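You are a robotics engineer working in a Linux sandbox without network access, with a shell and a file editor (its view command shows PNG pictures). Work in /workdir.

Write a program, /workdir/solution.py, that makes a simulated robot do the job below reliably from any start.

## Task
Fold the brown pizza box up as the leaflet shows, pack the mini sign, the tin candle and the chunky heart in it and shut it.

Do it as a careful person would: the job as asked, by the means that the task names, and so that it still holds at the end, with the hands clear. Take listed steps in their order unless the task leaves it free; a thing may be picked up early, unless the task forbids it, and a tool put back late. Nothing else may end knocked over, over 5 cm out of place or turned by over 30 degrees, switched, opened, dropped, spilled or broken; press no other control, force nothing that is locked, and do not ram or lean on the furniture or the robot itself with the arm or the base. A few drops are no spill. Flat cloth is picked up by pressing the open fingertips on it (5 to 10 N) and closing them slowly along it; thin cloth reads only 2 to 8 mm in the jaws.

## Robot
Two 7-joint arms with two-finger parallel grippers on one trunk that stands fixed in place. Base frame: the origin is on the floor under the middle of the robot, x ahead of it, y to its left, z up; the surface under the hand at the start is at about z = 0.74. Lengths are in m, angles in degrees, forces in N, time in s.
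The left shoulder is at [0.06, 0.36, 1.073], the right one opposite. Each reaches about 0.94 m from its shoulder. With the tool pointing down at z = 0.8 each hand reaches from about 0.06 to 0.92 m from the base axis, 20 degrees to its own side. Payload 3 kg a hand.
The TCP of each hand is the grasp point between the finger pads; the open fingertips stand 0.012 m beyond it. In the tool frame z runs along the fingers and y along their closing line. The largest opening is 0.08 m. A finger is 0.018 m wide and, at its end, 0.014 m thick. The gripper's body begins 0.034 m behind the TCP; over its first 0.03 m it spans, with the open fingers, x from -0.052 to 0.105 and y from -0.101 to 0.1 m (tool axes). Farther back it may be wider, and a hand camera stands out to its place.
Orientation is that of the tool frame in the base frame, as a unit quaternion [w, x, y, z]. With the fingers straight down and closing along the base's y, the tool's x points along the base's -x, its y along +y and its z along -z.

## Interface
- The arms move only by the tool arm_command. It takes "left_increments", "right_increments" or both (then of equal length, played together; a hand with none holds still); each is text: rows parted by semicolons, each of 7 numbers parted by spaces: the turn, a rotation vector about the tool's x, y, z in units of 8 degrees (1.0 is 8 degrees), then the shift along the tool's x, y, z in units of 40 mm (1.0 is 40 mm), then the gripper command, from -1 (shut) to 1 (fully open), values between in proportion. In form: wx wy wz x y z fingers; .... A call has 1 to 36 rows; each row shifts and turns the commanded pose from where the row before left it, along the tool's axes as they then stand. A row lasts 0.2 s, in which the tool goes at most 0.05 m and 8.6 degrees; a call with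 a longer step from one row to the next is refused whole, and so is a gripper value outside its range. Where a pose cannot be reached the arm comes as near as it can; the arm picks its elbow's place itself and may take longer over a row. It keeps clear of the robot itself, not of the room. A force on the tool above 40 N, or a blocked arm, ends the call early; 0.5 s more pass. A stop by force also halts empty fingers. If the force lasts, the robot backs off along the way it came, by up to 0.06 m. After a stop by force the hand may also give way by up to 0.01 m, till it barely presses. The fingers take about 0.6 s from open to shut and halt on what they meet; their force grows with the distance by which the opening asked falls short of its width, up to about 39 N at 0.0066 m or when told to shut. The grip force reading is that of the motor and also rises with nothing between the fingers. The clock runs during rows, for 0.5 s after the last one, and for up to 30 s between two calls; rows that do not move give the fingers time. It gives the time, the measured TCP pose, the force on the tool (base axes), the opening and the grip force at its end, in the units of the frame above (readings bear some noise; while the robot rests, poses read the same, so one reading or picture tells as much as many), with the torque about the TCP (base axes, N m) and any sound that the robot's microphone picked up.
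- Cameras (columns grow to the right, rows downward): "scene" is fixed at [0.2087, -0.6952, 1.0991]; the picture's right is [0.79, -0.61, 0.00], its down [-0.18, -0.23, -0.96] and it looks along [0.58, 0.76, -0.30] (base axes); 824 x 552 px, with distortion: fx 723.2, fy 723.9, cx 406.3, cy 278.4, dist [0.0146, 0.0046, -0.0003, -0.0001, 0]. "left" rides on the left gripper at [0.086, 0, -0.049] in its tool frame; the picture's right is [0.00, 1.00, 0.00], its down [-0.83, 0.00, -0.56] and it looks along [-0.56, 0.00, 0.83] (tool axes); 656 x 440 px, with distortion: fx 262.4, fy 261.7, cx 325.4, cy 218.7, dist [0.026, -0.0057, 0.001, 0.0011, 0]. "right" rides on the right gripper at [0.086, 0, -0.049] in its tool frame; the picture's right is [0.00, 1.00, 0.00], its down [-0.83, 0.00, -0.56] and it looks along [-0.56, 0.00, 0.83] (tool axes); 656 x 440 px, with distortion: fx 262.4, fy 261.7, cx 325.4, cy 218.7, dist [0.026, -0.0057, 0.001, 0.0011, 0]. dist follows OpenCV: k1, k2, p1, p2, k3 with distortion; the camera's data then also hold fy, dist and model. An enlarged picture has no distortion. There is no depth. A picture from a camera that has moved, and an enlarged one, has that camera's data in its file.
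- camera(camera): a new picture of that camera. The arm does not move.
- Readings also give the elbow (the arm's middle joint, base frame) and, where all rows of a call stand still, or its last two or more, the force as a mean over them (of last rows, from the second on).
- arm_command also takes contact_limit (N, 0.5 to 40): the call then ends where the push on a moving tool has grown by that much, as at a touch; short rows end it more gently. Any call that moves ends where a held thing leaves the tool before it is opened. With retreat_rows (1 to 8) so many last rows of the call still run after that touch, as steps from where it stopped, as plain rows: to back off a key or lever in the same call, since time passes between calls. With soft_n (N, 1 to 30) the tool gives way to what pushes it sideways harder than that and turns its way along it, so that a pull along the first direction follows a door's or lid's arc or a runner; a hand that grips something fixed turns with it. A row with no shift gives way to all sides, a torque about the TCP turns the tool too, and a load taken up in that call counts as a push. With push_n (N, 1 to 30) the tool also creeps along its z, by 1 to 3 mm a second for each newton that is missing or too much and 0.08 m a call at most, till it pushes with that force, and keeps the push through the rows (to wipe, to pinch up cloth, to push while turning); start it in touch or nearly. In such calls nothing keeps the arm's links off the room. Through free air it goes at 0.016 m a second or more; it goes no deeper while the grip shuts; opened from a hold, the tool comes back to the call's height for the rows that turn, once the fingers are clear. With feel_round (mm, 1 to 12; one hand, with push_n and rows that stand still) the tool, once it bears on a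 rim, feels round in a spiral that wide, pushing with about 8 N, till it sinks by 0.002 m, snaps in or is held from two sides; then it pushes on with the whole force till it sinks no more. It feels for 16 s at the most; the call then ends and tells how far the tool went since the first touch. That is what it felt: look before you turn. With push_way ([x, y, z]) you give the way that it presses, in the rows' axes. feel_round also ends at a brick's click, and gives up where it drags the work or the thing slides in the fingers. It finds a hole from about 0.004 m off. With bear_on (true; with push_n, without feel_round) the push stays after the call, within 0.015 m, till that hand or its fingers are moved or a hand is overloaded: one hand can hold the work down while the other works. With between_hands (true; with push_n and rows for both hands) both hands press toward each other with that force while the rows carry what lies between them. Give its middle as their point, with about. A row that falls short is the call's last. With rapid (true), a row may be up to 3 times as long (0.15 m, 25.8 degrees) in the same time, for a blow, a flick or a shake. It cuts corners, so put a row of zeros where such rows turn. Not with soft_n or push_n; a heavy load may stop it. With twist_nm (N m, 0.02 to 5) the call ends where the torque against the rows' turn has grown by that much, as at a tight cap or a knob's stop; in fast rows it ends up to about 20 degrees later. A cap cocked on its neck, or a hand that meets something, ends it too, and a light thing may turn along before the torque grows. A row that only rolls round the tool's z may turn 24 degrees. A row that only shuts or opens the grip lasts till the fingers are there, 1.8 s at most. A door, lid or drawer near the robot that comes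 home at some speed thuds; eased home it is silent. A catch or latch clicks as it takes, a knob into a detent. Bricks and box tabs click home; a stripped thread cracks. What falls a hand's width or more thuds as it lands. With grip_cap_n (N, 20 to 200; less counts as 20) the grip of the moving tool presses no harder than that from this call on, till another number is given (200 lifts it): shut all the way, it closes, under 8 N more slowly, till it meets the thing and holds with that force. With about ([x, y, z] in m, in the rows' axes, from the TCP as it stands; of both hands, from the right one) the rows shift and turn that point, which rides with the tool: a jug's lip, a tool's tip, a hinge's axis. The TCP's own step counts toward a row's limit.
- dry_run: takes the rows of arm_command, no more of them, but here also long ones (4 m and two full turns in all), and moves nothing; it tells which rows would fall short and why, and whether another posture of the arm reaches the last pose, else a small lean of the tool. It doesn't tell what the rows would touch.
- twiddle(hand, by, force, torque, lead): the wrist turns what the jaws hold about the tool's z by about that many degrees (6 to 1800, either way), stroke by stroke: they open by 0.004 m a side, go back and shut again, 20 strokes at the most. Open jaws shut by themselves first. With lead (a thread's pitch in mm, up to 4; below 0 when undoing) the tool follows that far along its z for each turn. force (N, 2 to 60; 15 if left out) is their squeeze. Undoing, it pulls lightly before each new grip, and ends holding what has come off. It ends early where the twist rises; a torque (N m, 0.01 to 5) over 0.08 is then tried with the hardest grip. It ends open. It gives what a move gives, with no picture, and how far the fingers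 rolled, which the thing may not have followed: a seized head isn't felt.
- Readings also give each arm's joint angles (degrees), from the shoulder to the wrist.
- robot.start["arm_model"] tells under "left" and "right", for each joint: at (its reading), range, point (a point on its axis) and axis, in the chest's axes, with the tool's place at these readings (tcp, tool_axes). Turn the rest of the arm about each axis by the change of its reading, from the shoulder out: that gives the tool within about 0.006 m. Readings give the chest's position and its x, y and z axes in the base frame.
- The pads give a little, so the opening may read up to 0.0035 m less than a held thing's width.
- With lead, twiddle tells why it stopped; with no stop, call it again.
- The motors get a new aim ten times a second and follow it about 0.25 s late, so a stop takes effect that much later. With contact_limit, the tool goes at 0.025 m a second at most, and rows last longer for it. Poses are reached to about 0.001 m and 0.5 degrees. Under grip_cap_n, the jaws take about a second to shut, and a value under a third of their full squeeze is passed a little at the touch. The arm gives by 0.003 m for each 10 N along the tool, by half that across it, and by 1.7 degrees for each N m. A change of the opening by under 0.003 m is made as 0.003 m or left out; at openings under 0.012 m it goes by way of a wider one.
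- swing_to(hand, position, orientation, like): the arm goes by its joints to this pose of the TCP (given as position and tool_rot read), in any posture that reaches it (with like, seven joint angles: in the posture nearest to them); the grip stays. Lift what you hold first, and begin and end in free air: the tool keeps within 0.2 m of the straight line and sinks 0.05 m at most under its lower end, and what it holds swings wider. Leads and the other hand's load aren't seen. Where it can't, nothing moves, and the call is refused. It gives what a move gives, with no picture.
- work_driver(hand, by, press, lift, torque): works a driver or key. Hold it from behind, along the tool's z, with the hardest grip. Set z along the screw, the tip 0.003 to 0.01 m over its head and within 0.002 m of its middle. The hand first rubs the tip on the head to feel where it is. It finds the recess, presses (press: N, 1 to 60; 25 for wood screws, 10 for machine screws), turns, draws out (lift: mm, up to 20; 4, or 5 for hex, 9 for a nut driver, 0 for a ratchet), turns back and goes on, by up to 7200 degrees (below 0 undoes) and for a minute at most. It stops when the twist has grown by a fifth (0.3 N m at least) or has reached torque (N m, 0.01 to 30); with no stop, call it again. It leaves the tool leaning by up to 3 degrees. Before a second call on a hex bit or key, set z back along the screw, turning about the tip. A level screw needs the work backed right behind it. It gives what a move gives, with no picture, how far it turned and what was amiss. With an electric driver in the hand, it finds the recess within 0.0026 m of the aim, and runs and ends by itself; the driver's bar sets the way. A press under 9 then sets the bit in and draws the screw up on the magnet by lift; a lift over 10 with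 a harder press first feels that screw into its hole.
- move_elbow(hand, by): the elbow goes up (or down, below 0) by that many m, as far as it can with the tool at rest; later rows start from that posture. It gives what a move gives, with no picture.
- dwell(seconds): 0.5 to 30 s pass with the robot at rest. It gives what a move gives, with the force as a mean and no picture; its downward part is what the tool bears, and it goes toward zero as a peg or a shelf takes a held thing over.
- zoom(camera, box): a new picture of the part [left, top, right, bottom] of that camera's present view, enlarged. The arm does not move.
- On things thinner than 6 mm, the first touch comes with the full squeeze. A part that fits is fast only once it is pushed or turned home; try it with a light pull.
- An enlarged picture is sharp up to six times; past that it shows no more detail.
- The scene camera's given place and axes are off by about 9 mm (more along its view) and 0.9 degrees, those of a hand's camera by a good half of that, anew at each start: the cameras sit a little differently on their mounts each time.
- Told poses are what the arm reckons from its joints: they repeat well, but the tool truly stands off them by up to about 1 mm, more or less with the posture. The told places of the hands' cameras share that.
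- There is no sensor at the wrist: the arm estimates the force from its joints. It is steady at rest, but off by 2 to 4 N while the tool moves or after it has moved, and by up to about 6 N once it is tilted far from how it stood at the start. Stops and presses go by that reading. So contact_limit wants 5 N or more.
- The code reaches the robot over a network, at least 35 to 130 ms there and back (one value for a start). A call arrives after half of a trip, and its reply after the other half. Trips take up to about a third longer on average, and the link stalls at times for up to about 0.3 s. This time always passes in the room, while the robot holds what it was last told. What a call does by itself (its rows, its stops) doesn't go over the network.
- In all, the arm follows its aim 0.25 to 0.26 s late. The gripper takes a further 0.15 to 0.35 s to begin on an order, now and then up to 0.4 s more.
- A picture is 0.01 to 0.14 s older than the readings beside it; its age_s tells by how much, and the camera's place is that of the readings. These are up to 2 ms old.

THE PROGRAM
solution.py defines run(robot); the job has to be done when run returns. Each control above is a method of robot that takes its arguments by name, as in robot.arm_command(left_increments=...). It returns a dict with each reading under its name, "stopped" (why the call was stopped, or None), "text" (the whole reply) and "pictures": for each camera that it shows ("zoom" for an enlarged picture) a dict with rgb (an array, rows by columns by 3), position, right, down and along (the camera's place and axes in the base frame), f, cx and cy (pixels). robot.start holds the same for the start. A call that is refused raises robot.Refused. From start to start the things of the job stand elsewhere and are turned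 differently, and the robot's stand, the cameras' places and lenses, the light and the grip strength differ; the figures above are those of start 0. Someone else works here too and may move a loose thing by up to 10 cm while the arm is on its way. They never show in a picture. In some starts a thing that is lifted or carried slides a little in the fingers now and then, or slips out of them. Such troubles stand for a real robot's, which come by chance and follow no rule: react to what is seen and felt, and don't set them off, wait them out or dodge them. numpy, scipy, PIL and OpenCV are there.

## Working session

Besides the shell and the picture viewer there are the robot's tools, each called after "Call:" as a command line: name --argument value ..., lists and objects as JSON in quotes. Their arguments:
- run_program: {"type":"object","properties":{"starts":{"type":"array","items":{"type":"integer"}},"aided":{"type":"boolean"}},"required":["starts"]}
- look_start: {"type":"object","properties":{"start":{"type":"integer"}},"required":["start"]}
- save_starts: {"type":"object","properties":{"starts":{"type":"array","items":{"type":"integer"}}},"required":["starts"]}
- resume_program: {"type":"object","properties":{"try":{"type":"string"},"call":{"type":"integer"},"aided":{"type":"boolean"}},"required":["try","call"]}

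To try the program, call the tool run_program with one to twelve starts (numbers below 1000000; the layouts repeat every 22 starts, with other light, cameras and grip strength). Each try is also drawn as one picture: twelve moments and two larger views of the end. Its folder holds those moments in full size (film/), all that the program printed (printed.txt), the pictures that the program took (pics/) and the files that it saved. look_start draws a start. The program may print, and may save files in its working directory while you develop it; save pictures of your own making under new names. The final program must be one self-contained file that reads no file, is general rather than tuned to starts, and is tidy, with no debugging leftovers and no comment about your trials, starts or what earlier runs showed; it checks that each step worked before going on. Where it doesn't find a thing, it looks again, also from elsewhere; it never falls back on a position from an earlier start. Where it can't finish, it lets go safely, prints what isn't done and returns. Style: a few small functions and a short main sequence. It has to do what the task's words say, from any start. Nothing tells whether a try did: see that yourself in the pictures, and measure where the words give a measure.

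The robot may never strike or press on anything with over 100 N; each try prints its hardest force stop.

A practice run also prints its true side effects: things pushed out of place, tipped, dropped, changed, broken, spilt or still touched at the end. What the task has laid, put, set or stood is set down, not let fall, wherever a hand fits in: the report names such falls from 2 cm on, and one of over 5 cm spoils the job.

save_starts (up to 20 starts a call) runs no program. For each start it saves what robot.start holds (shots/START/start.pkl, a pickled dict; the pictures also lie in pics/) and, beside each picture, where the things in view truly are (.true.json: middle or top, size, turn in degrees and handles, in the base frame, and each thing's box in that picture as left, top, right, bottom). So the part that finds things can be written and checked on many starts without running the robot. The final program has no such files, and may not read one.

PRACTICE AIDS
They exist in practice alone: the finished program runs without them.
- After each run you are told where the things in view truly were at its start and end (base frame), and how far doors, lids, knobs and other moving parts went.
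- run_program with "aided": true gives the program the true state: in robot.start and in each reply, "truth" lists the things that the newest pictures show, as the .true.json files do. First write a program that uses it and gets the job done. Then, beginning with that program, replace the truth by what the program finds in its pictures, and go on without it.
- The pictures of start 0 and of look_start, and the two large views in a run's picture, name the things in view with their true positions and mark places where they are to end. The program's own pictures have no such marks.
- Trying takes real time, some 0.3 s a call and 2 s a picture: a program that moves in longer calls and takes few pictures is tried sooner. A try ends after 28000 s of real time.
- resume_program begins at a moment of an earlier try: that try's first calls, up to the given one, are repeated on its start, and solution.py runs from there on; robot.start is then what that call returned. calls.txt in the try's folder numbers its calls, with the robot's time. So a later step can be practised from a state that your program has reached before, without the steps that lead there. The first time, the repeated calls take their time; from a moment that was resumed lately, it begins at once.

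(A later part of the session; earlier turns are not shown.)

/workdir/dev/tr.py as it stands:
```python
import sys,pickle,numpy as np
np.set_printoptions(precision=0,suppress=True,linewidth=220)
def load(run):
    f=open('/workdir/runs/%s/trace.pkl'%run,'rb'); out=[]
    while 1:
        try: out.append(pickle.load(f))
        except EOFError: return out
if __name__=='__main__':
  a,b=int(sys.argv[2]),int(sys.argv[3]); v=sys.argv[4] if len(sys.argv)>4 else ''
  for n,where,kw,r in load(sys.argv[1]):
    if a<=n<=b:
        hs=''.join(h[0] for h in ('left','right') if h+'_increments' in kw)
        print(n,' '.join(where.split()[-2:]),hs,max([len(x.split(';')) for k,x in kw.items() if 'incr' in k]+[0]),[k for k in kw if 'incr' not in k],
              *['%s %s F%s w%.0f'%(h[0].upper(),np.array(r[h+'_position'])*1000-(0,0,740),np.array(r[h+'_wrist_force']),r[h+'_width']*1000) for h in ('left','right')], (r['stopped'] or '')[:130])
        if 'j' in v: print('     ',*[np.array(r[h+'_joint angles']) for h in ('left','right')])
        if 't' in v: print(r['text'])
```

Call:
run_program --starts '[14,5,7,8,9,13]' --aided true

```text
start 14: the program ran to its end; ended at 823 s after 374 calls; force stops 0; side effects: none; picture: runs/125_start14/film.png
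truly, at the start (base frame, m): brown pizza box middle [0.695, 0.056, 0.741], turned 176.0 degrees; mini sign middle [0.638, -0.411, 0.751], turned 47.0 degrees; brown pizza box inside top [0.695, 0.055, 0.743], turned 176.0 degrees; tin candle middle [0.736, -0.363, 0.756], turned -15.0 degrees; chunky heart middle [0.904, 0.314, 0.75], turned 3.0 degrees; brown pizza box right front ear middle [0.593, 0.181, 0.741], turned to -0.0 degrees (shut 90.0, open 0.0); brown pizza box right side middle [0.585, 0.064, 0.741], turned to 0.0 degrees (shut 90.0, open 0.0); brown pizza box wall top middle [0.705, 0.199, 0.741], turned to -0.0 degrees (shut 90.0, open 0.0); brown pizza box front wall middle [0.703, 0.172, 0.741], turned to -0.0 degrees (shut 90.0, open 0.0); brown pizza box inner wall middle [0.707, 0.226, 0.741], turned to 0.0 degrees (shut 90.0, open 0.0); brown pizza box lid flap middle [0.671, -0.275, 0.741], turned to 0.0 degrees (shut 90.0, open 0.0); brown pizza box right lid wing middle [0.578, -0.165, 0.741], turned to 0.0 degrees (shut 90.0, open 0.0); brown pizza box lid middle [0.679, -0.169, 0.741], turned to 0.0 degrees (shut 90.0, open 0.0); brown pizza box right back ear middle [0.577, -0.051, 0.741], turned to 0.0 degrees (shut 90.0, open 0.0); brown pizza box left front ear middle [0.814, 0.166, 0.741], turned to -0.0 degrees (shut 90.0, open 0.0); brown pizza box left lid wing middle [0.779, -0.18, 0.741], turned to 0.0 degrees (shut 90.0, open 0.0)
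truly, at the end (base frame, m): brown pizza box middle [0.682, 0.066, 0.741], turned 122.0 degrees; mini sign middle [0.711, 0.053, 0.754], turned 32.0 degrees; tin candle middle [0.678, 0.114, 0.759], turned 47.0 degrees; chunky heart middle [0.628, 0.064, 0.753], turned -151.0 degrees; brown pizza box right lid wing middle [0.605, 0.113, 0.814], turned to 95.2 degrees (shut 90.0, open 0.0); brown pizza box left lid wing middle [0.691, -0.023, 0.814], turned to 95.2 degrees (shut 90.0, open 0.0); brown pizza box lid flap middle [0.705, 0.08, 0.86], turned to 94.1 degrees (shut 90.0, open 0.0); brown pizza box lid middle [0.637, 0.037, 0.827], turned to 97.1 degrees (shut 90.0, open 0.0); brown pizza box right side middle [0.635, 0.139, 0.766], turned to 88.9 degrees (shut 90.0, open 0.0); brown pizza box right back ear middle [0.585, 0.103, 0.766], turned to 172.0 degrees (shut 90.0, open 0.0); brown pizza box left side middle [0.728, -0.008, 0.766], turned to 88.8 degrees (shut 90.0, open 0.0); brown pizza box left back ear middle [0.674, -0.037, 0.766], turned to 172.0 degrees (shut 90.0, open 0.0); brown pizza box wall top middle [0.756, 0.113, 0.79], turned to 83.2 degrees (shut 90.0, open 0.0); brown pizza box back wall middle [0.59, 0.008, 0.759], turned to 47.6 degrees (shut 90.0, open 0.0); brown pizza box inner wall middle [0.753, 0.111, 0.767], turned to 95.9 degrees (shut 90.0, open 0.0); brown pizza box front wall middle [0.759, 0.115, 0.766], turned to 89.4 degrees (shut 90.0, open 0.0)
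truly, parts that move: brown pizza box right front ear turns from 90 (shut) to 0 (open) degrees: -0 at the start, -72.7 to 100.3 on the way, 89.6 at the end; brown pizza box right side turns from 90 (shut) to 0 (open) degrees: 0 at the start, 0 to 159.2 on the way, 88.9 at the end; brown pizza box wall top turns from 90 (shut) to 0 (open) degrees: -0 at the start, -0 to 88.3 on the way, 83.2 at the end; brown pizza box front wall turns from 90 (shut) to 0 (open) degrees: -0 at the start, -0 to 91.8 on the way, 89.4 at the end; brown pizza box inner wall turns from 90 (shut) to 0 (open) degrees: 0 at the start, 0 to 119.2 on the way, 95.9 at the end; brown pizza box lid flap turns from 90 (shut) to 0 (open) degrees: 0 at the start, 0 to 172 on the way, 94.1 at the end; brown pizza box right lid wing turns from 90 (shut) to 0 (open) degrees: 0 at the start, 0 to 95.5 on the way, 95.2 at the end; brown pizza box lid turns from 90 (shut) to 0 (open) degrees: 0 at the start, -1.1 to 97.1 on the way, 97.1 at the end
Not done: shut the lid ("press lid" did not work).

start 5: the program ran to its end; ended at 822 s after 370 calls; force stops 0; side effects: none; picture: runs/125_start5/film.png
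truly, at the start (base frame, m): brown pizza box middle [0.674, -0.013, 0.741], turned -171.0 degrees; mini sign middle [0.636, -0.451, 0.751], turned -148.0 degrees; brown pizza box inside top [0.674, -0.015, 0.743], turned -171.0 degrees; tin candle middle [0.804, -0.434, 0.756], turned -43.0 degrees; chunky heart middle [0.719, 0.238, 0.75], turned 158.0 degrees; brown pizza box right lid wing middle [0.609, -0.255, 0.741], turned to 0.0 degrees (shut 90.0, open 0.0); brown pizza box right front ear middle [0.546, 0.086, 0.741], turned to -0.0 degrees (shut 90.0, open 0.0); brown pizza box right side middle [0.564, -0.03, 0.741], turned to -0.0 degrees (shut 90.0, open 0.0); brown pizza box lid flap middle [0.725, -0.342, 0.741], turned to 0.0 degrees (shut 90.0, open 0.0); brown pizza box lid middle [0.708, -0.237, 0.741], turned to 0.0 degrees (shut 90.0, open 0.0); brown pizza box right back ear middle [0.582, -0.144, 0.741], turned to 0.0 degrees (shut 90.0, open 0.0); brown pizza box front wall middle [0.656, 0.101, 0.741], turned to -0.0 degrees (shut 90.0, open 0.0); brown pizza box wall top middle [0.652, 0.128, 0.741], turned to -0.0 degrees (shut 90.0, open 0.0); brown pizza box inner wall middle [0.648, 0.155, 0.741], turned to 0.0 degrees (shut 90.0, open 0.0); brown pizza box back wall middle [0.691, -0.128, 0.741], turned to -0.0 degrees (shut 90.0, open 0.0); brown pizza box left lid wing middle [0.808, -0.225, 0.741], turned to 0.0 degrees (shut 90.0, open 0.0)
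truly, at the end (base frame, m): brown pizza box middle [0.645, 0.041, 0.741], turned 121.0 degrees; mini sign middle [0.671, 0.027, 0.754], turned -149.0 degrees; tin candle middle [0.644, 0.089, 0.759], turned 19.0 degrees; brown pizza box right lid wing middle [0.598, 0.11, 0.81], turned to 87.9 degrees (shut 90.0, open 0.0); brown pizza box left lid wing middle [0.682, -0.032, 0.81], turned to 88.1 degrees (shut 90.0, open 0.0); brown pizza box lid flap middle [0.707, 0.078, 0.846], turned to 84.1 degrees (shut 90.0, open 0.0); brown pizza box lid middle [0.631, 0.033, 0.826], turned to 69.0 degrees (shut 90.0, open 0.0); brown pizza box right side middle [0.601, 0.116, 0.766], turned to 90.0 degrees (shut 90.0, open 0.0); brown pizza box left side middle [0.689, -0.033, 0.766], turned to 90.3 degrees (shut 90.0, open 0.0); brown pizza box wall top middle [0.721, 0.087, 0.79], turned to 82.9 degrees (shut 90.0, open 0.0); brown pizza box right back ear middle [0.538, 0.047, 0.765], turned to 89.3 degrees (shut 90.0, open 0.0); brown pizza box inner wall middle [0.718, 0.085, 0.767], turned to 96.1 degrees (shut 90.0, open 0.0); brown pizza box front wall middle [0.724, 0.088, 0.766], turned to 89.5 degrees (shut 90.0, open 0.0); brown pizza box back wall middle [0.565, -0.006, 0.766], turned to 86.1 degrees (shut 90.0, open 0.0); box leaflet middle [0.984, -0.027, 0.873], turned -89.0 degrees
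truly, parts that move: brown pizza box right lid wing turns from 90 (shut) to 0 (open) degrees: 0 at the start, 0 to 97.6 on the way, 87.9 at the end; brown pizza box right front ear turns from 90 (shut) to 0 (open) degrees: -0 at the start, -74.9 to 99.1 on the way, 89.6 at the end; brown pizza box right side turns from 90 (shut) to 0 (open) degrees: -0 at the start, -0.1 to 159.9 on the way, 90 at the end; brown pizza box lid flap turns from 90 (shut) to 0 (open) degrees: 0 at the start, 0 to 172 on the way, 84.1 at the end; brown pizza box lid turns from 90 (shut) to 0 (open) degrees: 0 at the start, -1.1 to 69 on the way, 69 at the end; brown pizza box right back ear turns from 90 (shut) to 0 (open) degrees: 0 at the start, -74.9 to 89.4 on the way, 89.3 at the end; brown pizza box front wall turns from 90 (shut) to 0 (open) degrees: -0 at the start, -0 to 91.7 on the way, 89.5 at the end; brown pizza box wall top turns from 90 (shut) to 0 (open) degrees: -0 at the start, -0 to 88.4 on the way, 82.9 at the end
Not done: shut the lid ("press lid" did not work).

start 7: the program ran to its end; ended at 965 s after 415 calls; force stops 1, the hardest at 40 N; side effects: none; picture: runs/125_start7/film.png
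truly, at the start (base frame, m): brown pizza box middle [0.677, 0.002, 0.741], turned -175.0 degrees; mini sign middle [0.704, -0.484, 0.751], turned -45.0 degrees; brown pizza box inside top [0.677, 0.0, 0.743], turned -175.0 degrees; tin candle middle [0.903, -0.381, 0.756], turned -3.0 degrees; chunky heart middle [0.797, 0.251, 0.75], turned -23.0 degrees; brown pizza box right lid wing middle [0.597, -0.235, 0.741], turned to 0.0 degrees (shut 90.0, open 0.0); brown pizza box right front ear middle [0.557, 0.109, 0.741], turned to -0.0 degrees (shut 90.0, open 0.0); brown pizza box inner wall middle [0.662, 0.171, 0.741], turned to 0.0 degrees (shut 90.0, open 0.0); brown pizza box wall top middle [0.665, 0.145, 0.741], turned to -0.0 degrees (shut 90.0, open 0.0); brown pizza box front wall middle [0.667, 0.117, 0.741], turned to -0.0 degrees (shut 90.0, open 0.0); brown pizza box right back ear middle [0.577, -0.123, 0.741], turned to 0.0 degrees (shut 90.0, open 0.0); brown pizza box lid flap middle [0.707, -0.329, 0.741], turned to 0.0 degrees (shut 90.0, open 0.0); brown pizza box lid middle [0.697, -0.223, 0.741], turned to 0.0 degrees (shut 90.0, open 0.0); brown pizza box right side middle [0.567, -0.008, 0.741], turned to 0.0 degrees (shut 90.0, open 0.0); brown pizza box left front ear middle [0.777, 0.129, 0.741], turned to -0.0 degrees (shut 90.0, open 0.0); brown pizza box back wall middle [0.688, -0.113, 0.741], turned to -0.0 degrees (shut 90.0, open 0.0)
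truly, at the end (base frame, m): brown pizza box middle [0.634, 0.048, 0.741], turned 120.0 degrees; mini sign middle [0.667, 0.031, 0.754], turned -149.0 degrees; tin candle middle [0.637, 0.095, 0.759], turned 57.0 degrees; chunky heart middle [0.584, 0.046, 0.753], turned -151.0 degrees; brown pizza box right lid wing middle [0.587, 0.116, 0.816], turned to 87.7 degrees (shut 90.0, open 0.0); brown pizza box lid flap middle [0.693, 0.082, 0.855], turned to 84.6 degrees (shut 90.0, open 0.0); brown pizza box lid middle [0.618, 0.038, 0.83], turned to 65.3 degrees (shut 90.0, open 0.0); brown pizza box right side middle [0.59, 0.122, 0.766], turned to 89.9 degrees (shut 90.0, open 0.0); brown pizza box left lid wing middle [0.67, -0.027, 0.816], turned to 88.1 degrees (shut 90.0, open 0.0); brown pizza box right front ear middle [0.682, 0.142, 0.766], turned to 89.6 degrees (shut 90.0, open 0.0); brown pizza box wall top middle [0.711, 0.092, 0.79], turned to 83.1 degrees (shut 90.0, open 0.0); brown pizza box inner wall middle [0.707, 0.09, 0.767], turned to 96.0 degrees (shut 90.0, open 0.0); brown pizza box front wall middle [0.713, 0.094, 0.766], turned to 89.4 degrees (shut 90.0, open 0.0); brown pizza box back wall middle [0.554, 0.0, 0.766], turned to 86.4 degrees (shut 90.0, open 0.0); brown pizza box left side middle [0.678, -0.027, 0.766], turned to 90.2 degrees (shut 90.0, open 0.0); box leaflet middle [1.041, 0.049, 0.873], turned -98.0 degrees
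truly, parts that move: brown pizza box right lid wing turns from 90 (shut) to 0 (open) degrees: 0 at the start, 0 to 91.4 on the way, 87.7 at the end; brown pizza box right front ear turns from 90 (shut) to 0 (open) degrees: -0 at the start, -74.8 to 100 on the way, 89.6 at the end; brown pizza box inner wall turns from 90 (shut) to 0 (open) degrees: 0 at the start, 0 to 116.7 on the way, 96 at the end; brown pizza box wall top turns from 90 (shut) to 0 (open) degrees: -0 at the start, -0 to 89 on the way, 83.1 at the end; brown pizza box front wall turns from 90 (shut) to 0 (open) degrees: -0 at the start, -0 to 91.3 on the way, 89.4 at the end; brown pizza box right back ear turns from 90 (shut) to 0 (open) degrees: 0 at the start, -74.8 to 89.3 on the way, 89.3 at the end; brown pizza box lid flap turns from 90 (shut) to 0 (open) degrees: 0 at the start, 0 to 172 on the way, 84.6 at the end; brown pizza box lid turns from 90 (shut) to 0 (open) degrees: 0 at the start, -1.9 to 66.4 on the way, 65.3 at the end
Not done: shut the lid (the box was not recognised).

start 8: the program ran to its end; ended at 234 s after 136 calls; force stops 0; side effects: none; picture: runs/125_start8/film.png
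truly, at the start (base frame, m): brown pizza box middle [0.713, 0.007, 0.741], turned -174.0 degrees; mini sign middle [0.608, -0.37, 0.751], turned 36.0 degrees; brown pizza box inside top [0.713, 0.005, 0.743], turned -174.0 degrees; tin candle middle [0.925, -0.337, 0.756], turned -84.0 degrees; chunky heart middle [0.644, 0.253, 0.75], turned 78.0 degrees; brown pizza box right front ear middle [0.591, 0.112, 0.741], turned to -0.0 degrees (shut 90.0, open 0.0); brown pizza box wall top middle [0.698, 0.149, 0.741], turned to -0.0 degrees (shut 90.0, open 0.0); brown pizza box inner wall middle [0.695, 0.176, 0.741], turned to 0.0 degrees (shut 90.0, open 0.0); brown pizza box front wall middle [0.701, 0.122, 0.741], turned to -0.0 degrees (shut 90.0, open 0.0); brown pizza box right side middle [0.603, -0.005, 0.741], turned to 0.0 degrees (shut 90.0, open 0.0); brown pizza box left front ear middle [0.81, 0.136, 0.741], turned to -0.0 degrees (shut 90.0, open 0.0); brown pizza box right lid wing middle [0.638, -0.232, 0.741], turned to 0.0 degrees (shut 90.0, open 0.0); brown pizza box left side middle [0.823, 0.019, 0.741], turned to 0.0 degrees (shut 90.0, open 0.0); brown pizza box right back ear middle [0.616, -0.119, 0.741], turned to 0.0 degrees (shut 90.0, open 0.0); brown pizza box back wall middle [0.726, -0.108, 0.741], turned to -0.0 degrees (shut 90.0, open 0.0); brown pizza box lid flap middle [0.749, -0.323, 0.741], turned to 0.0 degrees (shut 90.0, open 0.0)
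truly, at the end (base frame, m): brown pizza box middle [0.713, 0.007, 0.741], turned -174.0 degrees; mini sign middle [0.608, -0.37, 0.751], turned 36.0 degrees; brown pizza box inside top [0.713, 0.005, 0.743], turned -174.0 degrees; tin candle middle [0.925, -0.337, 0.756], turned -84.0 degrees; chunky heart middle [0.613, 0.257, 0.75], turned 81.0 degrees; brown pizza box inner wall middle [0.695, 0.176, 0.741], turned to 0.0 degrees (shut 90.0, open 0.0); brown pizza box wall top middle [0.698, 0.149, 0.741], turned to -0.0 degrees (shut 90.0, open 0.0); brown pizza box right front ear middle [0.591, 0.112, 0.741], turned to -0.0 degrees (shut 90.0, open 0.0); brown pizza box front wall middle [0.701, 0.122, 0.741], turned to -0.0 degrees (shut 90.0, open 0.0); brown pizza box left front ear middle [0.81, 0.136, 0.741], turned to -0.0 degrees (shut 90.0, open 0.0); brown pizza box lid flap middle [0.749, -0.323, 0.741], turned to 0.0 degrees (shut 90.0, open 0.0); brown pizza box right side middle [0.603, -0.005, 0.741], turned to 0.0 degrees (shut 90.0, open 0.0); brown pizza box right lid wing middle [0.638, -0.232, 0.741], turned to 0.0 degrees (shut 90.0, open 0.0); brown pizza box lid middle [0.737, -0.218, 0.741], turned to 0.0 degrees (shut 90.0, open 0.0); brown pizza box left side middle [0.823, 0.019, 0.741], turned to 0.0 degrees (shut 90.0, open 0.0); brown pizza box left lid wing middle [0.838, -0.21, 0.741], turned to 0.0 degrees (shut 90.0, open 0.0)
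truly, parts that move: brown pizza box right front ear turns from 90 (shut) to 0 (open) degrees: -0 at the start, -0 to -0 on the way, -0 at the end; brown pizza box wall top turns from 90 (shut) to 0 (open) degrees: -0 at the start, -0 to -0 on the way, -0 at the end; brown pizza box inner wall turns from 90 (shut) to 0 (open) degrees: 0 at the start, 0 to 0 on the way, 0 at the end; brown pizza box front wall turns from 90 (shut) to 0 (open) degrees: -0 at the start, -0 to -0 on the way, -0 at the end; brown pizza box right side turns from 90 (shut) to 0 (open) degrees: 0 at the start, 0 to 0 on the way, 0 at the end; brown pizza box left front ear turns from 90 (shut) to 0 (open) degrees: -0 at the start, -0 to -0 on the way, -0 at the end; brown pizza box right lid wing turns from 90 (shut) to 0 (open) degrees: 0 at the start, 0 to 0 on the way, 0 at the end; brown pizza box left side turns from 90 (shut) to 0 (open) degrees: 0 at the start, 0 to 0 on the way, 0 at the end
Not done: fold the tray, fold the lid and the back wall, pack the items, shut the lid (there is no room to fold the box).

start 9: the program ran to its end; ended at 949 s after 411 calls; force stops 1, the hardest at 40 N; side effects: none; picture: runs/125_start9/film.png
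truly, at the start (base frame, m): brown pizza box middle [0.656, 0.148, 0.741], turned -168.0 degrees; mini sign middle [0.626, -0.232, 0.751], turned 38.0 degrees; brown pizza box inside top [0.657, 0.146, 0.743], turned -168.0 degrees; tin candle middle [0.899, -0.216, 0.756], turned -74.0 degrees; chunky heart middle [0.753, 0.411, 0.75], turned 79.0 degrees; brown pizza box inner wall middle [0.621, 0.314, 0.742], turned to 0.0 degrees (shut 90.0, open 0.0); brown pizza box right front ear middle [0.524, 0.239, 0.741], turned to 0.0 degrees (shut 90.0, open 0.0); brown pizza box wall top middle [0.626, 0.288, 0.742], turned to -0.0 degrees (shut 90.0, open 0.0); brown pizza box front wall middle [0.632, 0.261, 0.741], turned to 0.0 degrees (shut 90.0, open 0.0); brown pizza box right side middle [0.548, 0.125, 0.741], turned to 0.0 degrees (shut 90.0, open 0.0); brown pizza box left front ear middle [0.74, 0.286, 0.742], turned to 0.0 degrees (shut 90.0, open 0.0); brown pizza box left side middle [0.765, 0.171, 0.741], turned to 0.0 degrees (shut 90.0, open 0.0); brown pizza box right lid wing middle [0.606, -0.098, 0.741], turned to 0.0 degrees (shut 90.0, open 0.0); brown pizza box lid flap middle [0.726, -0.177, 0.741], turned to 0.0 degrees (shut 90.0, open 0.0); brown pizza box lid middle [0.704, -0.073, 0.741], turned to -0.0 degrees (shut 90.0, open 0.0); brown pizza box right back ear middle [0.573, 0.012, 0.741], turned to 0.0 degrees (shut 90.0, open 0.0)
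truly, at the end (base frame, m): brown pizza box middle [0.541, 0.038, 0.741], turned 121.0 degrees; brown pizza box lid middle [0.537, 0.036, 0.786], turned to 91.7 degrees (shut 90.0, open 0.0); brown pizza box wall top middle [0.617, 0.084, 0.79], turned to 82.6 degrees (shut 90.0, open 0.0); brown pizza box right lid wing middle [0.496, 0.108, 0.767], turned to 87.7 degrees (shut 90.0, open 0.0); brown pizza box right side middle [0.496, 0.113, 0.766], turned to 89.4 degrees (shut 90.0, open 0.0); brown pizza box left lid wing middle [0.581, -0.034, 0.767], turned to 87.7 degrees (shut 90.0, open 0.0); brown pizza box left side middle [0.585, -0.036, 0.766], turned to 89.4 degrees (shut 90.0, open 0.0); brown pizza box inner wall middle [0.613, 0.082, 0.767], turned to 96.4 degrees (shut 90.0, open 0.0); brown pizza box lid flap middle [0.609, 0.079, 0.763], turned to 93.9 degrees (shut 90.0, open 0.0); brown pizza box front wall middle [0.619, 0.085, 0.766], turned to 89.4 degrees (shut 90.0, open 0.0); brown pizza box back wall middle [0.462, -0.009, 0.766], turned to 90.5 degrees (shut 90.0, open 0.0); tea towel middle [0.608, -0.457, 0.757], its own corners [[0.734, -0.455, 0.742], [0.639, -0.447, 0.741], [0.485, -0.525, 0.741], [0.557, -0.416, 0.755]], 19% lying open; box leaflet middle [0.943, 0.151, 0.873], turned -92.0 degrees
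truly, parts that move: brown pizza box inner wall turns from 90 (shut) to 0 (open) degrees: 0 at the start, 0 to 118.9 on the way, 96.4 at the end; brown pizza box right front ear turns from 90 (shut) to 0 (open) degrees: 0 at the start, -75.9 to 100.6 on the way, 89.6 at the end; brown pizza box wall top turns from 90 (shut) to 0 (open) degrees: -0 at the start, -0 to 88.1 on the way, 82.6 at the end; brown pizza box front wall turns from 90 (shut) to 0 (open) degrees: 0 at the start, 0 to 91.9 on the way, 89.4 at the end; brown pizza box right side turns from 90 (shut) to 0 (open) degrees: 0 at the start, 0 to 160.2 on the way, 89.4 at the end; brown pizza box left front ear turns from 90 (shut) to 0 (open) degrees: 0 at the start, -76.6 to 102.9 on the way, 89.6 at the end; brown pizza box left side turns from 90 (shut) to 0 (open) degrees: 0 at the start, 0 to 160.4 on the way, 89.4 at the end; brown pizza box right lid wing turns from 90 (shut) to 0 (open) degrees: 0 at the start, 0 to 97.4 on the way, 87.7 at the end

start 13: the program ran to its end; ended at 1011 s after 429 calls; force stops 0; side effects: none; picture: runs/125_start13/film.png
truly, at the start (base frame, m): brown pizza box middle [0.676, 0.015, 0.741], turned 149.0 degrees; mini sign middle [0.7, -0.331, 0.751], turned -66.0 degrees; brown pizza box inside top [0.675, 0.013, 0.743], turned 149.0 degrees; tin candle middle [0.948, -0.297, 0.756], turned -77.0 degrees; chunky heart middle [0.757, 0.307, 0.75], turned -155.0 degrees; brown pizza box lid flap middle [0.504, -0.269, 0.741], turned to 0.0 degrees (shut 90.0, open 0.0); brown pizza box right front ear middle [0.643, 0.173, 0.741], turned to -0.0 degrees (shut 90.0, open 0.0); brown pizza box lid middle [0.559, -0.179,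 0.741], turned to 0.0 degrees (shut 90.0, open 0.0); brown pizza box left lid wing middle [0.643, -0.234, 0.741], turned to 0.0 degrees (shut 90.0, open 0.0); brown pizza box right side middle [0.582, 0.072, 0.741], turned to 0.0 degrees (shut 90.0, open 0.0); brown pizza box right lid wing middle [0.471, -0.129, 0.741], turned to 0.0 degrees (shut 90.0, open 0.0); brown pizza box back wall middle [0.616, -0.084, 0.741], turned to -0.0 degrees (shut 90.0, open 0.0); brown pizza box front wall middle [0.737, 0.114, 0.741], turned to -0.0 degrees (shut 90.0, open 0.0); brown pizza box left back ear middle [0.711, -0.141, 0.741], turned to 0.0 degrees (shut 90.0, open 0.0); brown pizza box wall top middle [0.751, 0.137, 0.741], turned to -0.0 degrees (shut 90.0, open 0.0); brown pizza box inner wall middle [0.765, 0.16, 0.741], turned to 0.0 degrees (shut 90.0, open 0.0)
truly, at the end (base frame, m): brown pizza box middle [0.587, 0.039, 0.741], turned 120.0 degrees; brown pizza box lid middle [0.583, 0.036, 0.786], turned to 91.7 degrees (shut 90.0, open 0.0); brown pizza box wall top middle [0.664, 0.083, 0.79], turned to 85.4 degrees (shut 90.0, open 0.0); brown pizza box right lid wing middle [0.544, 0.109, 0.767], turned to 87.7 degrees (shut 90.0, open 0.0); brown pizza box right side middle [0.544, 0.114, 0.766], turned to 89.4 degrees (shut 90.0, open 0.0); brown pizza box left lid wing middle [0.626, -0.034, 0.767], turned to 87.8 degrees (shut 90.0, open 0.0); brown pizza box left side middle [0.63, -0.037, 0.766], turned to 89.4 degrees (shut 90.0, open 0.0); brown pizza box inner wall middle [0.66, 0.081, 0.766], turned to 93.7 degrees (shut 90.0, open 0.0); brown pizza box lid flap middle [0.656, 0.078, 0.763], turned to 94.8 degrees (shut 90.0, open 0.0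); brown pizza box front wall middle [0.667, 0.084, 0.766], turned to 89.4 degrees (shut 90.0, open 0.0); brown pizza box back wall middle [0.508, -0.007, 0.766], turned to 90.5 degrees (shut 90.0, open 0.0); box leaflet middle [1.022, 0.035, 0.873], turned -91.0 degrees
truly, parts that move: brown pizza box lid flap turns from 90 (shut) to 0 (open) degrees: 0 at the start, 0 to 172 on the way, 94.8 at the end; brown pizza box right front ear turns from 90 (shut) to 0 (open) degrees: -0 at the start, -75.5 to 100.1 on the way, 89.6 at the end; brown pizza box lid turns from 90 (shut) to 0 (open) degrees: 0 at the start, -1.1 to 91.7 on the way, 91.7 at the end; brown pizza box left lid wing turns from 90 (shut) to 0 (open) degrees: 0 at the start, 0 to 101.7 on the way, 87.8 at the end; brown pizza box right side turns from 90 (shut) to 0 (open) degrees: 0 at the start, -0.2 to 160.1 on the way, 89.4 at the end; brown pizza box right lid wing turns from 90 (shut) to 0 (open) degrees: 0 at the start, -0.7 to 96.4 on the way, 87.7 at the end; brown pizza box back wall turns from 90 (shut) to 0 (open) degrees: -0 at the start, -0.8 to 90.5 on the way, 90.5 at the end; brown pizza box front wall turns from 90 (shut) to 0 (open) degrees: -0 at the start, -0 to 91.2 on the way, 89.4 at the end
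```

```bash
cd /workdir; python dev/sm.py 125
```

```text
125_start13 {8 sign right h 292 0 0 r122} low-0.3 {25 heart left h 206 0 0 r122} {35 heart left h 206 0 0 r121} {40 heart left h 208 0 0 r53} low1.6 d@55 su@67 d@78 ffs@89 bb fns@114 ffe@130 cf@145 bbb rf@174 fbe@200 ffw@216 bb fnw@239 ff@253 bb ERR@276[-0.3  3.4  0. ] ll@276 rb@291 st@304 {320 sign right h 294 0 0 r101} low0.7 {339 candle right h 375 46 0 r47} low0.8 {360 candle right h 240 0 0 r104} low0.8 {379 heart left h 208 0 0 r56} low-1.0 tw@397 ANG@411:fw=38(87) pl@411 | END  lid=88(92) bw=90() fw=88(88) nw=87(88) 
125_start14 d@6 su@17 ffs@27 bb fns@52 ffe@68 cf@83 bbb rf@112 fbe@137 ffw@153 bb fnw@176 ff@190 bb ll@213 rb@228 st@242 {258 sign right h 228 0 0 r46} low-0.2 {277 candle right h 240 0 0 r192} low-0.6 {296 heart left h 3 24 0 r63} low0.0 {316 heart left h 184 0 0 r107} low-0.8 tw@334 [341 left hand fell short ] [346 left hand fell short ] ANG@348:fw=6(95) pl@348 [349 left hand fell short ] [352 left hand fell short ] ANG@354:fw=14(95) AGAIN:press_lid@354 [355 left hand fell short ] [358 left hand fell short ] AGAIN:press_lid@360 [361 left hand fell short ] [364 left hand fell short ] ERR@366[-3.2 -0.9  0.1] AGAIN:press_lid@366 [367 left hand fell short ] [370 left hand fell short ] | END  lid=99(97) bw=46() fw=84(95) nw=88(95) Not done: shut the lid ("press lid" did not work).
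125_start5 {9 heart left h 158 0 0 r145} low0.3 d@24 su@35 ffs@44 bb fns@69 ffe@84 cf@100 bbb rf@129 fbe@155 ffw@171 bb fnw@194 ff@208 bb ll@231 rb@246 st@259 {275 sign right h 213 0 0 r92} low-0.1 {294 candle right h 240 0 0 r174} low-0.2 {313 heart left h 39 0 5 r8} low2.0 tw@330 [337 left hand fell short ] [342 left hand fell short ] ANG@344:fw=11(88) pl@344 [345 left hand fell short ] [348 left hand fell short ] ANG@350:fw=17(88) AGAIN:press_lid@350 [351 left hand fell short ] [354 left hand fell short ] AGAIN:press_lid@356 [357 left hand fell short ] [360 left hand fell short ] AGAIN:press_lid@362 [363 left hand fell short ] [366 left hand fell short ] | END  lid=69(69) bw=86() fw=86(88) nw=89(88) Not done: shut the lid ("press lid" did not work).
125_start7 {8 heart left h 153 0 0 r138} low-0.3 d@23 AGAIN:drag@34 su@45 ffs@54 bb fns@79 ffe@95 cf@110 bbb rf@139 fbe@165 ffw@181 bbb fnw@211 ff@225 bb ERR@248[ 0.3  2.8 -0.5] ll@248 rb@263 [269 row 3 (left hand):  passed its limit at 40 N ] AGAIN:raise_back@275 st@288 {304 sign right h 316 0 0 r98} low-0.7 {323 candle right h 345 16 0 r135} low0.3 {343 candle right h 240 0 0 r199} low0.8 {362 heart left h 152 0 0 r93} low-0.4 FITFAIL@379 FITFAIL@379 tw@382 [388 left hand fell short ] [393 left hand fell short ] ERR@395[ 5.4 -2.7 -0.1] ANG@395:fw=6(88) pl@395 [396 left hand fell short ] [399 left hand fell short ] ERR@401[ 6.5 -0.9  1.2] AGAIN:press_lid@401 [402 left hand fell short ] [405 left hand fell short ] FITFAIL@407 FITFAIL@407 [408 left hand fell short ] FITFAIL@410 FITFAIL@410 [411 left hand fell short ] FITFAIL@413 FITFAIL@413 | END  lid=71(65) bw=80() fw=88(88) nw=86(88) Not done: shut the lid (the box was not recognised).
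125_start8 {8 heart left h 80 0 0 r160} low0.3 {24 heart left h 80 0 0 r164} low0.0 {40 heart left h 80 0 0 r167} low-0.6 {56 heart left h 80 0 0 r170} low0.1 {72 heart left h 80 0 0 r173} low0.1 {88 heart left h 80 0 0 r177} low0.5 {104 heart left h 80 0 0 r181} low-0.1 {120 heart left h 82 0 0 r186} low-0.4 | END  lid=71(65) bw=80() fw=88(88) nw=86(88) Not done: fold the tray, fold the lid and the back wall, pack the items, shut the lid (there is no room to fold the box).
125_start9 {8 sign right h 218 0 0 r181} low-0.2 d@23 su@34 ffs@44 bb fns@69 [77 row 11 (left hand):  passed its limit at 40 N ] su@83 fns@94 ffe@110 cf@126 bbb rf@155 fbe@180 ffw@196 bb fnw@219 ff@234 bb ANG@257:flap=76(94) ll@257 rb@272 st@285 {302 sign right h 189 0 0 r87} low-0.3 {322 candle right h 345 24 0 r31} low-0.4 {342 candle right h 240 0 0 r104} low-0.4 {362 heart left h 80 0 0 r37} low-1.0 tw@379 pl@393 | END  lid=88(92) bw=91() fw=87(88) nw=89(88) 
```

```bash
cd /workdir; t() { python dev/tr.py "$@" | cut -c1-140 | sed 's/_g:1[0-9]*//; s/stopped in row/row/'; }; t 125_start5 331 342 j; echo; t 125_start13 398 404 j; cat dev/sw.py | head -50
```

```text
331 fold:1280 stand_back:675 lr 10 [] L [661. 430. 272.] F[-2. -1.  0.] w80 R [ 660. -370.  272.] F[ 3. -2.  0.] w80 
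      [-14.  13.   8. 111.  -2.  56. -95.] [-16.  13.  16. 112.  -4.  56. -88.]
332 stand_back:678 take_posture:231  0 ['hand', 'position', 'orientation', 'like'] L [661. 430. 272.] F[-1. -1.  3.] w80 R [ 660. -370.  272
      [-63.  26.  63. 109. -26.  61. -80.] [-16.  13.  16. 112.  -4.  56. -88.]
333 stand_back:678 take_posture:231  0 ['hand', 'position', 'orientation', 'like'] L [661. 429. 272.] F[-2.  0.  2.] w80 R [ 659. -370.  272
      [-63.  26.  63. 109. -26.  61. -80.] [-59.  25.  64. 111. -26.  60. -74.]
334 tuck_wings:1192  l 16 [] L [374.  64. 146.] F[ 0. -1.  3.] w0 R [ 660. -370.  272.] F[ 1. -1.  0.] w80 
      [-120.   -9.  153.  166.  -27.  -32.  -11.] [-59.  25.  64. 111. -26.  60. -74.]
335 tuck_wings:1192  r 12 [] L [374.  65. 146.] F[-0. -0.  2.] w0 R [ 539. -207.  147.] F[ 2. -3.  0.] w0 
      [-120.   -9.  153.  166.  -27.  -32.  -11.] [ -64.   49.   72.  130.  -17.   46. -117.]
336 fold:1280 tuck_wings:1198 lr 36 [] L [613. 139.  76.] F[-0.  1.  4.] w0 R [716. -32.  76.] F[ 2. -4.  0.] w0 
      [-158.  -41.  163.  116.  -80.  -33.   25.] [ -16.   72.   54.   75.  -19.   56. -112.]
337 fold:1280 tuck_wings:1198 lr 2 [] L [610. 144.  76.] F[-0. -1.  3.] w0 R [730. -55.  75.] F[ 1. -3. -1.] w0 
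      [-160.  -40.  164.  117.  -80.  -33.   24.] [ -17.   73.   54.   72.  -19.   59. -114.]
338 leave:262  l 3 [] L [589. 177.  78.] F[1. 1. 2.] w0 R [730. -55.  75.] F[ 0. -3. -1.] w0 
      [-162.  -36.  164.  124.  -78.  -33.   17.] [ -17.   73.   54.   72.  -19.   59. -114.]
339 leave:262  l 4 [] L [588. 180. 128.] F[ 1. -1.  2.] w0 R [730. -55.  75.] F[ 1. -2. -0.] w0 
      [-163.  -30.  164.  123.  -91.  -33.   30.] [ -17.   73.   54.   72.  -19.   59. -114.]
340 leave:262  r 3 [] L [588. 179. 128.] F[ 1. -1.  3.] w0 R [751. -90.  75.] F[ 2. -3.  0.] w0 
      [-163.  -30.  164.  123.  -91.  -33.   30.] [ -18.   75.   54.   66.  -18.   63. -118.]
341 leave:262  r 4 [] L [588. 180. 128.] F[ 0. -2.  2.] w0 R [751. -89. 130.] F[ 2. -3. -2.] w0 
      [-163.  -30.  164.  123.  -91.  -33.   30.] [ -19.   70.   55.   69.  -17.   66. -116.]
342 _fresh:1407 views:609 lr 9 [] L [588. 180. 187.] F[ 0. -0.  4.] w0 R [750. -91. 204.] F[ 1. -3. -1.] w0 
      [-163.  -24.  164.  119. -107.  -33.   48.] [ -21.   64.   58.   69.  -15.   71. -113.]

398 fold:1280 stand_back:675 lr 10 [] L [662. 429. 271.] F[-1.  1. -0.] w80 R [ 660. -370.  272.] F[-1. -1.  0.] w80 
      [-43.  17.  40. 110. -12.  57. -88.] [-16.  13.  16. 112.  -4.  56. -88.]
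399 stand_back:678 take_posture:231  0 ['hand', 'position', 'orientation', 'like'] L [663. 429. 271.] F[-1.  0. -1.] w80 R [ 660. -370.  272
      [-63.  26.  63. 109. -26.  61. -79.] [-16.  13.  16. 112.  -4.  56. -88.]
400 stand_back:678 take_posture:231  0 ['hand', 'position', 'orientation', 'like'] L [663. 429. 271.] F[-2.  0.  1.] w80 R [ 660. -371.  272
      [-63.  26.  63. 109. -26.  60. -79.] [-59.  25.  64. 110. -26.  61. -74.]
401 tuck_wings:1192  l 17 [] L [325.  71. 150.] F[-2.  1.  1.] w0 R [ 660. -370.  272.] F[-1. -1.  0.] w80 
      [ -22.  -27.   84.  160.  130.   21. -131.] [-58.  25.  64. 110. -26.  61. -74.]
402 tuck_wings:1192  r 12 [] L [325.  71. 150.] F[-2.  1. -1.] w0 R [ 488. -204.  154.] F[-0. -1.  2.] w0 
      [ -22.  -27.   84.  160.  130.   21. -130.] [ -72.   45.   78.  141.  -14.   42. -118.]
403 fold:1280 tuck_wings:1198 lr 36 [] L [560. 141.  74.] F[-2.  2.  2.] w0 R [663. -33.  76.] F[ 0. -1.  0.] w0 
      [ -95.  -46.  120.  133.  119.   48. -138.] [ -22.   66.   55.   92.  -18.   47. -110.]
404 fold:1280 tuck_wings:1198 lr 2 [] L [547. 164.  73.] F[-1.  1. -0.] w0 R [676. -56.  76.] F[-1. -0.  1.] w0 
      [ -94.  -45.  118.  137.  119.   49. -141.] [ -24.   66.   55.   90.  -17.   49. -112.]
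"""replay a trace with other elbow postures:  sw.py RUN"""
import sys; sys.path.insert(0,'/workdir/dev')
import numpy as np, kin
from tr import load
from scipy.spatial.transform import Rotation as Rot
H=('left','right')
def poses(run):
    """moves -> list of per-row {hand:(p,R,w)}"""
    prev=None; moves=[]
    for n,where,kw,r in load(run):
        names=[w.split(':')[0] for w in where.split()]
        if prev and any(h+'_increments' in kw for h in H):
            P={}
            for h in H:
                p=np.array(prev[h+'_position']); q=prev[h+'_tool_rot']; R=Rot.from_quat([*q[1:],q[0]]).as_matrix(); out=[(p,R,prev[h+'_width'])]
                if h+'_increments' in kw:
                    rows=np.array([x.split() for x in kw[h+'_increments'].split(';')],float)
                    if r['stopped'] and 'row ' in r['stopped']: rows=rows[:int(r['stopped'].split('row ')[1].split()[0])]
                    for x in rows:
                        p=p+R@x[3:6]*.04; R=R@Rot.from_rotvec(np.radians(x[:3]*8)).as_matrix(); out.append((p,R,(x[6]+1)*.04))
                P[h]=out
            N=max(map(len,P.values()))
            if not moves or 'views' in moves[-1][2] and 'views' not in names: moves.append([n,[],None,set()])
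            moves[-1][1]+=[(n,{h:P[h][min(i,len(P[h])-1)] for h in H}) for i in range(1,N)]; moves[-1][2]=names; moves[-1][3]|=set(names)
        prev=r
    return moves
def test(rows,like,dx):
    d=np.array([dx/1000,0,0]); q={}; best=((999,),0); lim={h:(999,) for h in H}; reach={h:999 for h in H}
    for h in H:
        p,R,w=rows[0][1][h]; c=[]
        for q7 in (-150,-90,-30,30,90):
            qq,e=kin.ik(h,p+d,R,np.r_[like[h],q7],60); c.append((e>1e-3,np.abs(qq[:6]-like[h]).sum(),qq))
        q[h]=min(c,key=lambda c:c[:2])[2]
    for k,(n,P) in enumerate(rows):
        for h in H:
            q[h],e=kin.ik(h,P[h][0]+d,P[h][1],q[h],6)
            m=np.minimum(q[h]-kin.LO,kin.HI-q[h]); m[3]=kin.HI[3]-q[h][3]; lim[h]=min(lim[h],(int(m.min()),int(m.argmin())+1)); reach[h]=min(reach[h],kin.slack(h,q[h])[0])
        if k%2==0: best=min(best,(kin.gap(q['left'],q['right'],P['left'][2],P['right'][2]),n))
    return '%4d %-7s %-7s @%-3d L%3d/j%d R%3d/j%d r%3d'%(*best[0],best[1],*lim['left'],*lim['right'],min(reach.values()))
if __name__=='__main__':
    KEY='drag square_up fold_far_side fold_near_side fold_front_ears crease_front roll_front fold_back_ears fold_far_wing fold_near_wing fold_flap lift_lid raise_back slide_tray tuck_wings press_lid'.split()
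    likes=[np.array(eval(a),float) for a in sys.argv[3:]]; done={}
    for n,rows,_,names in poses(sys.argv[1]):
        for k in KEY:
            if k in names: done[k]=rows
    for k,rows in done.items():
        for dx in eval(sys.argv[2]): print('%-15s %3d'%(k,dx),' | '.join(test(rows,{h:l for h in H},dx) for l in likes),flush=True)
```

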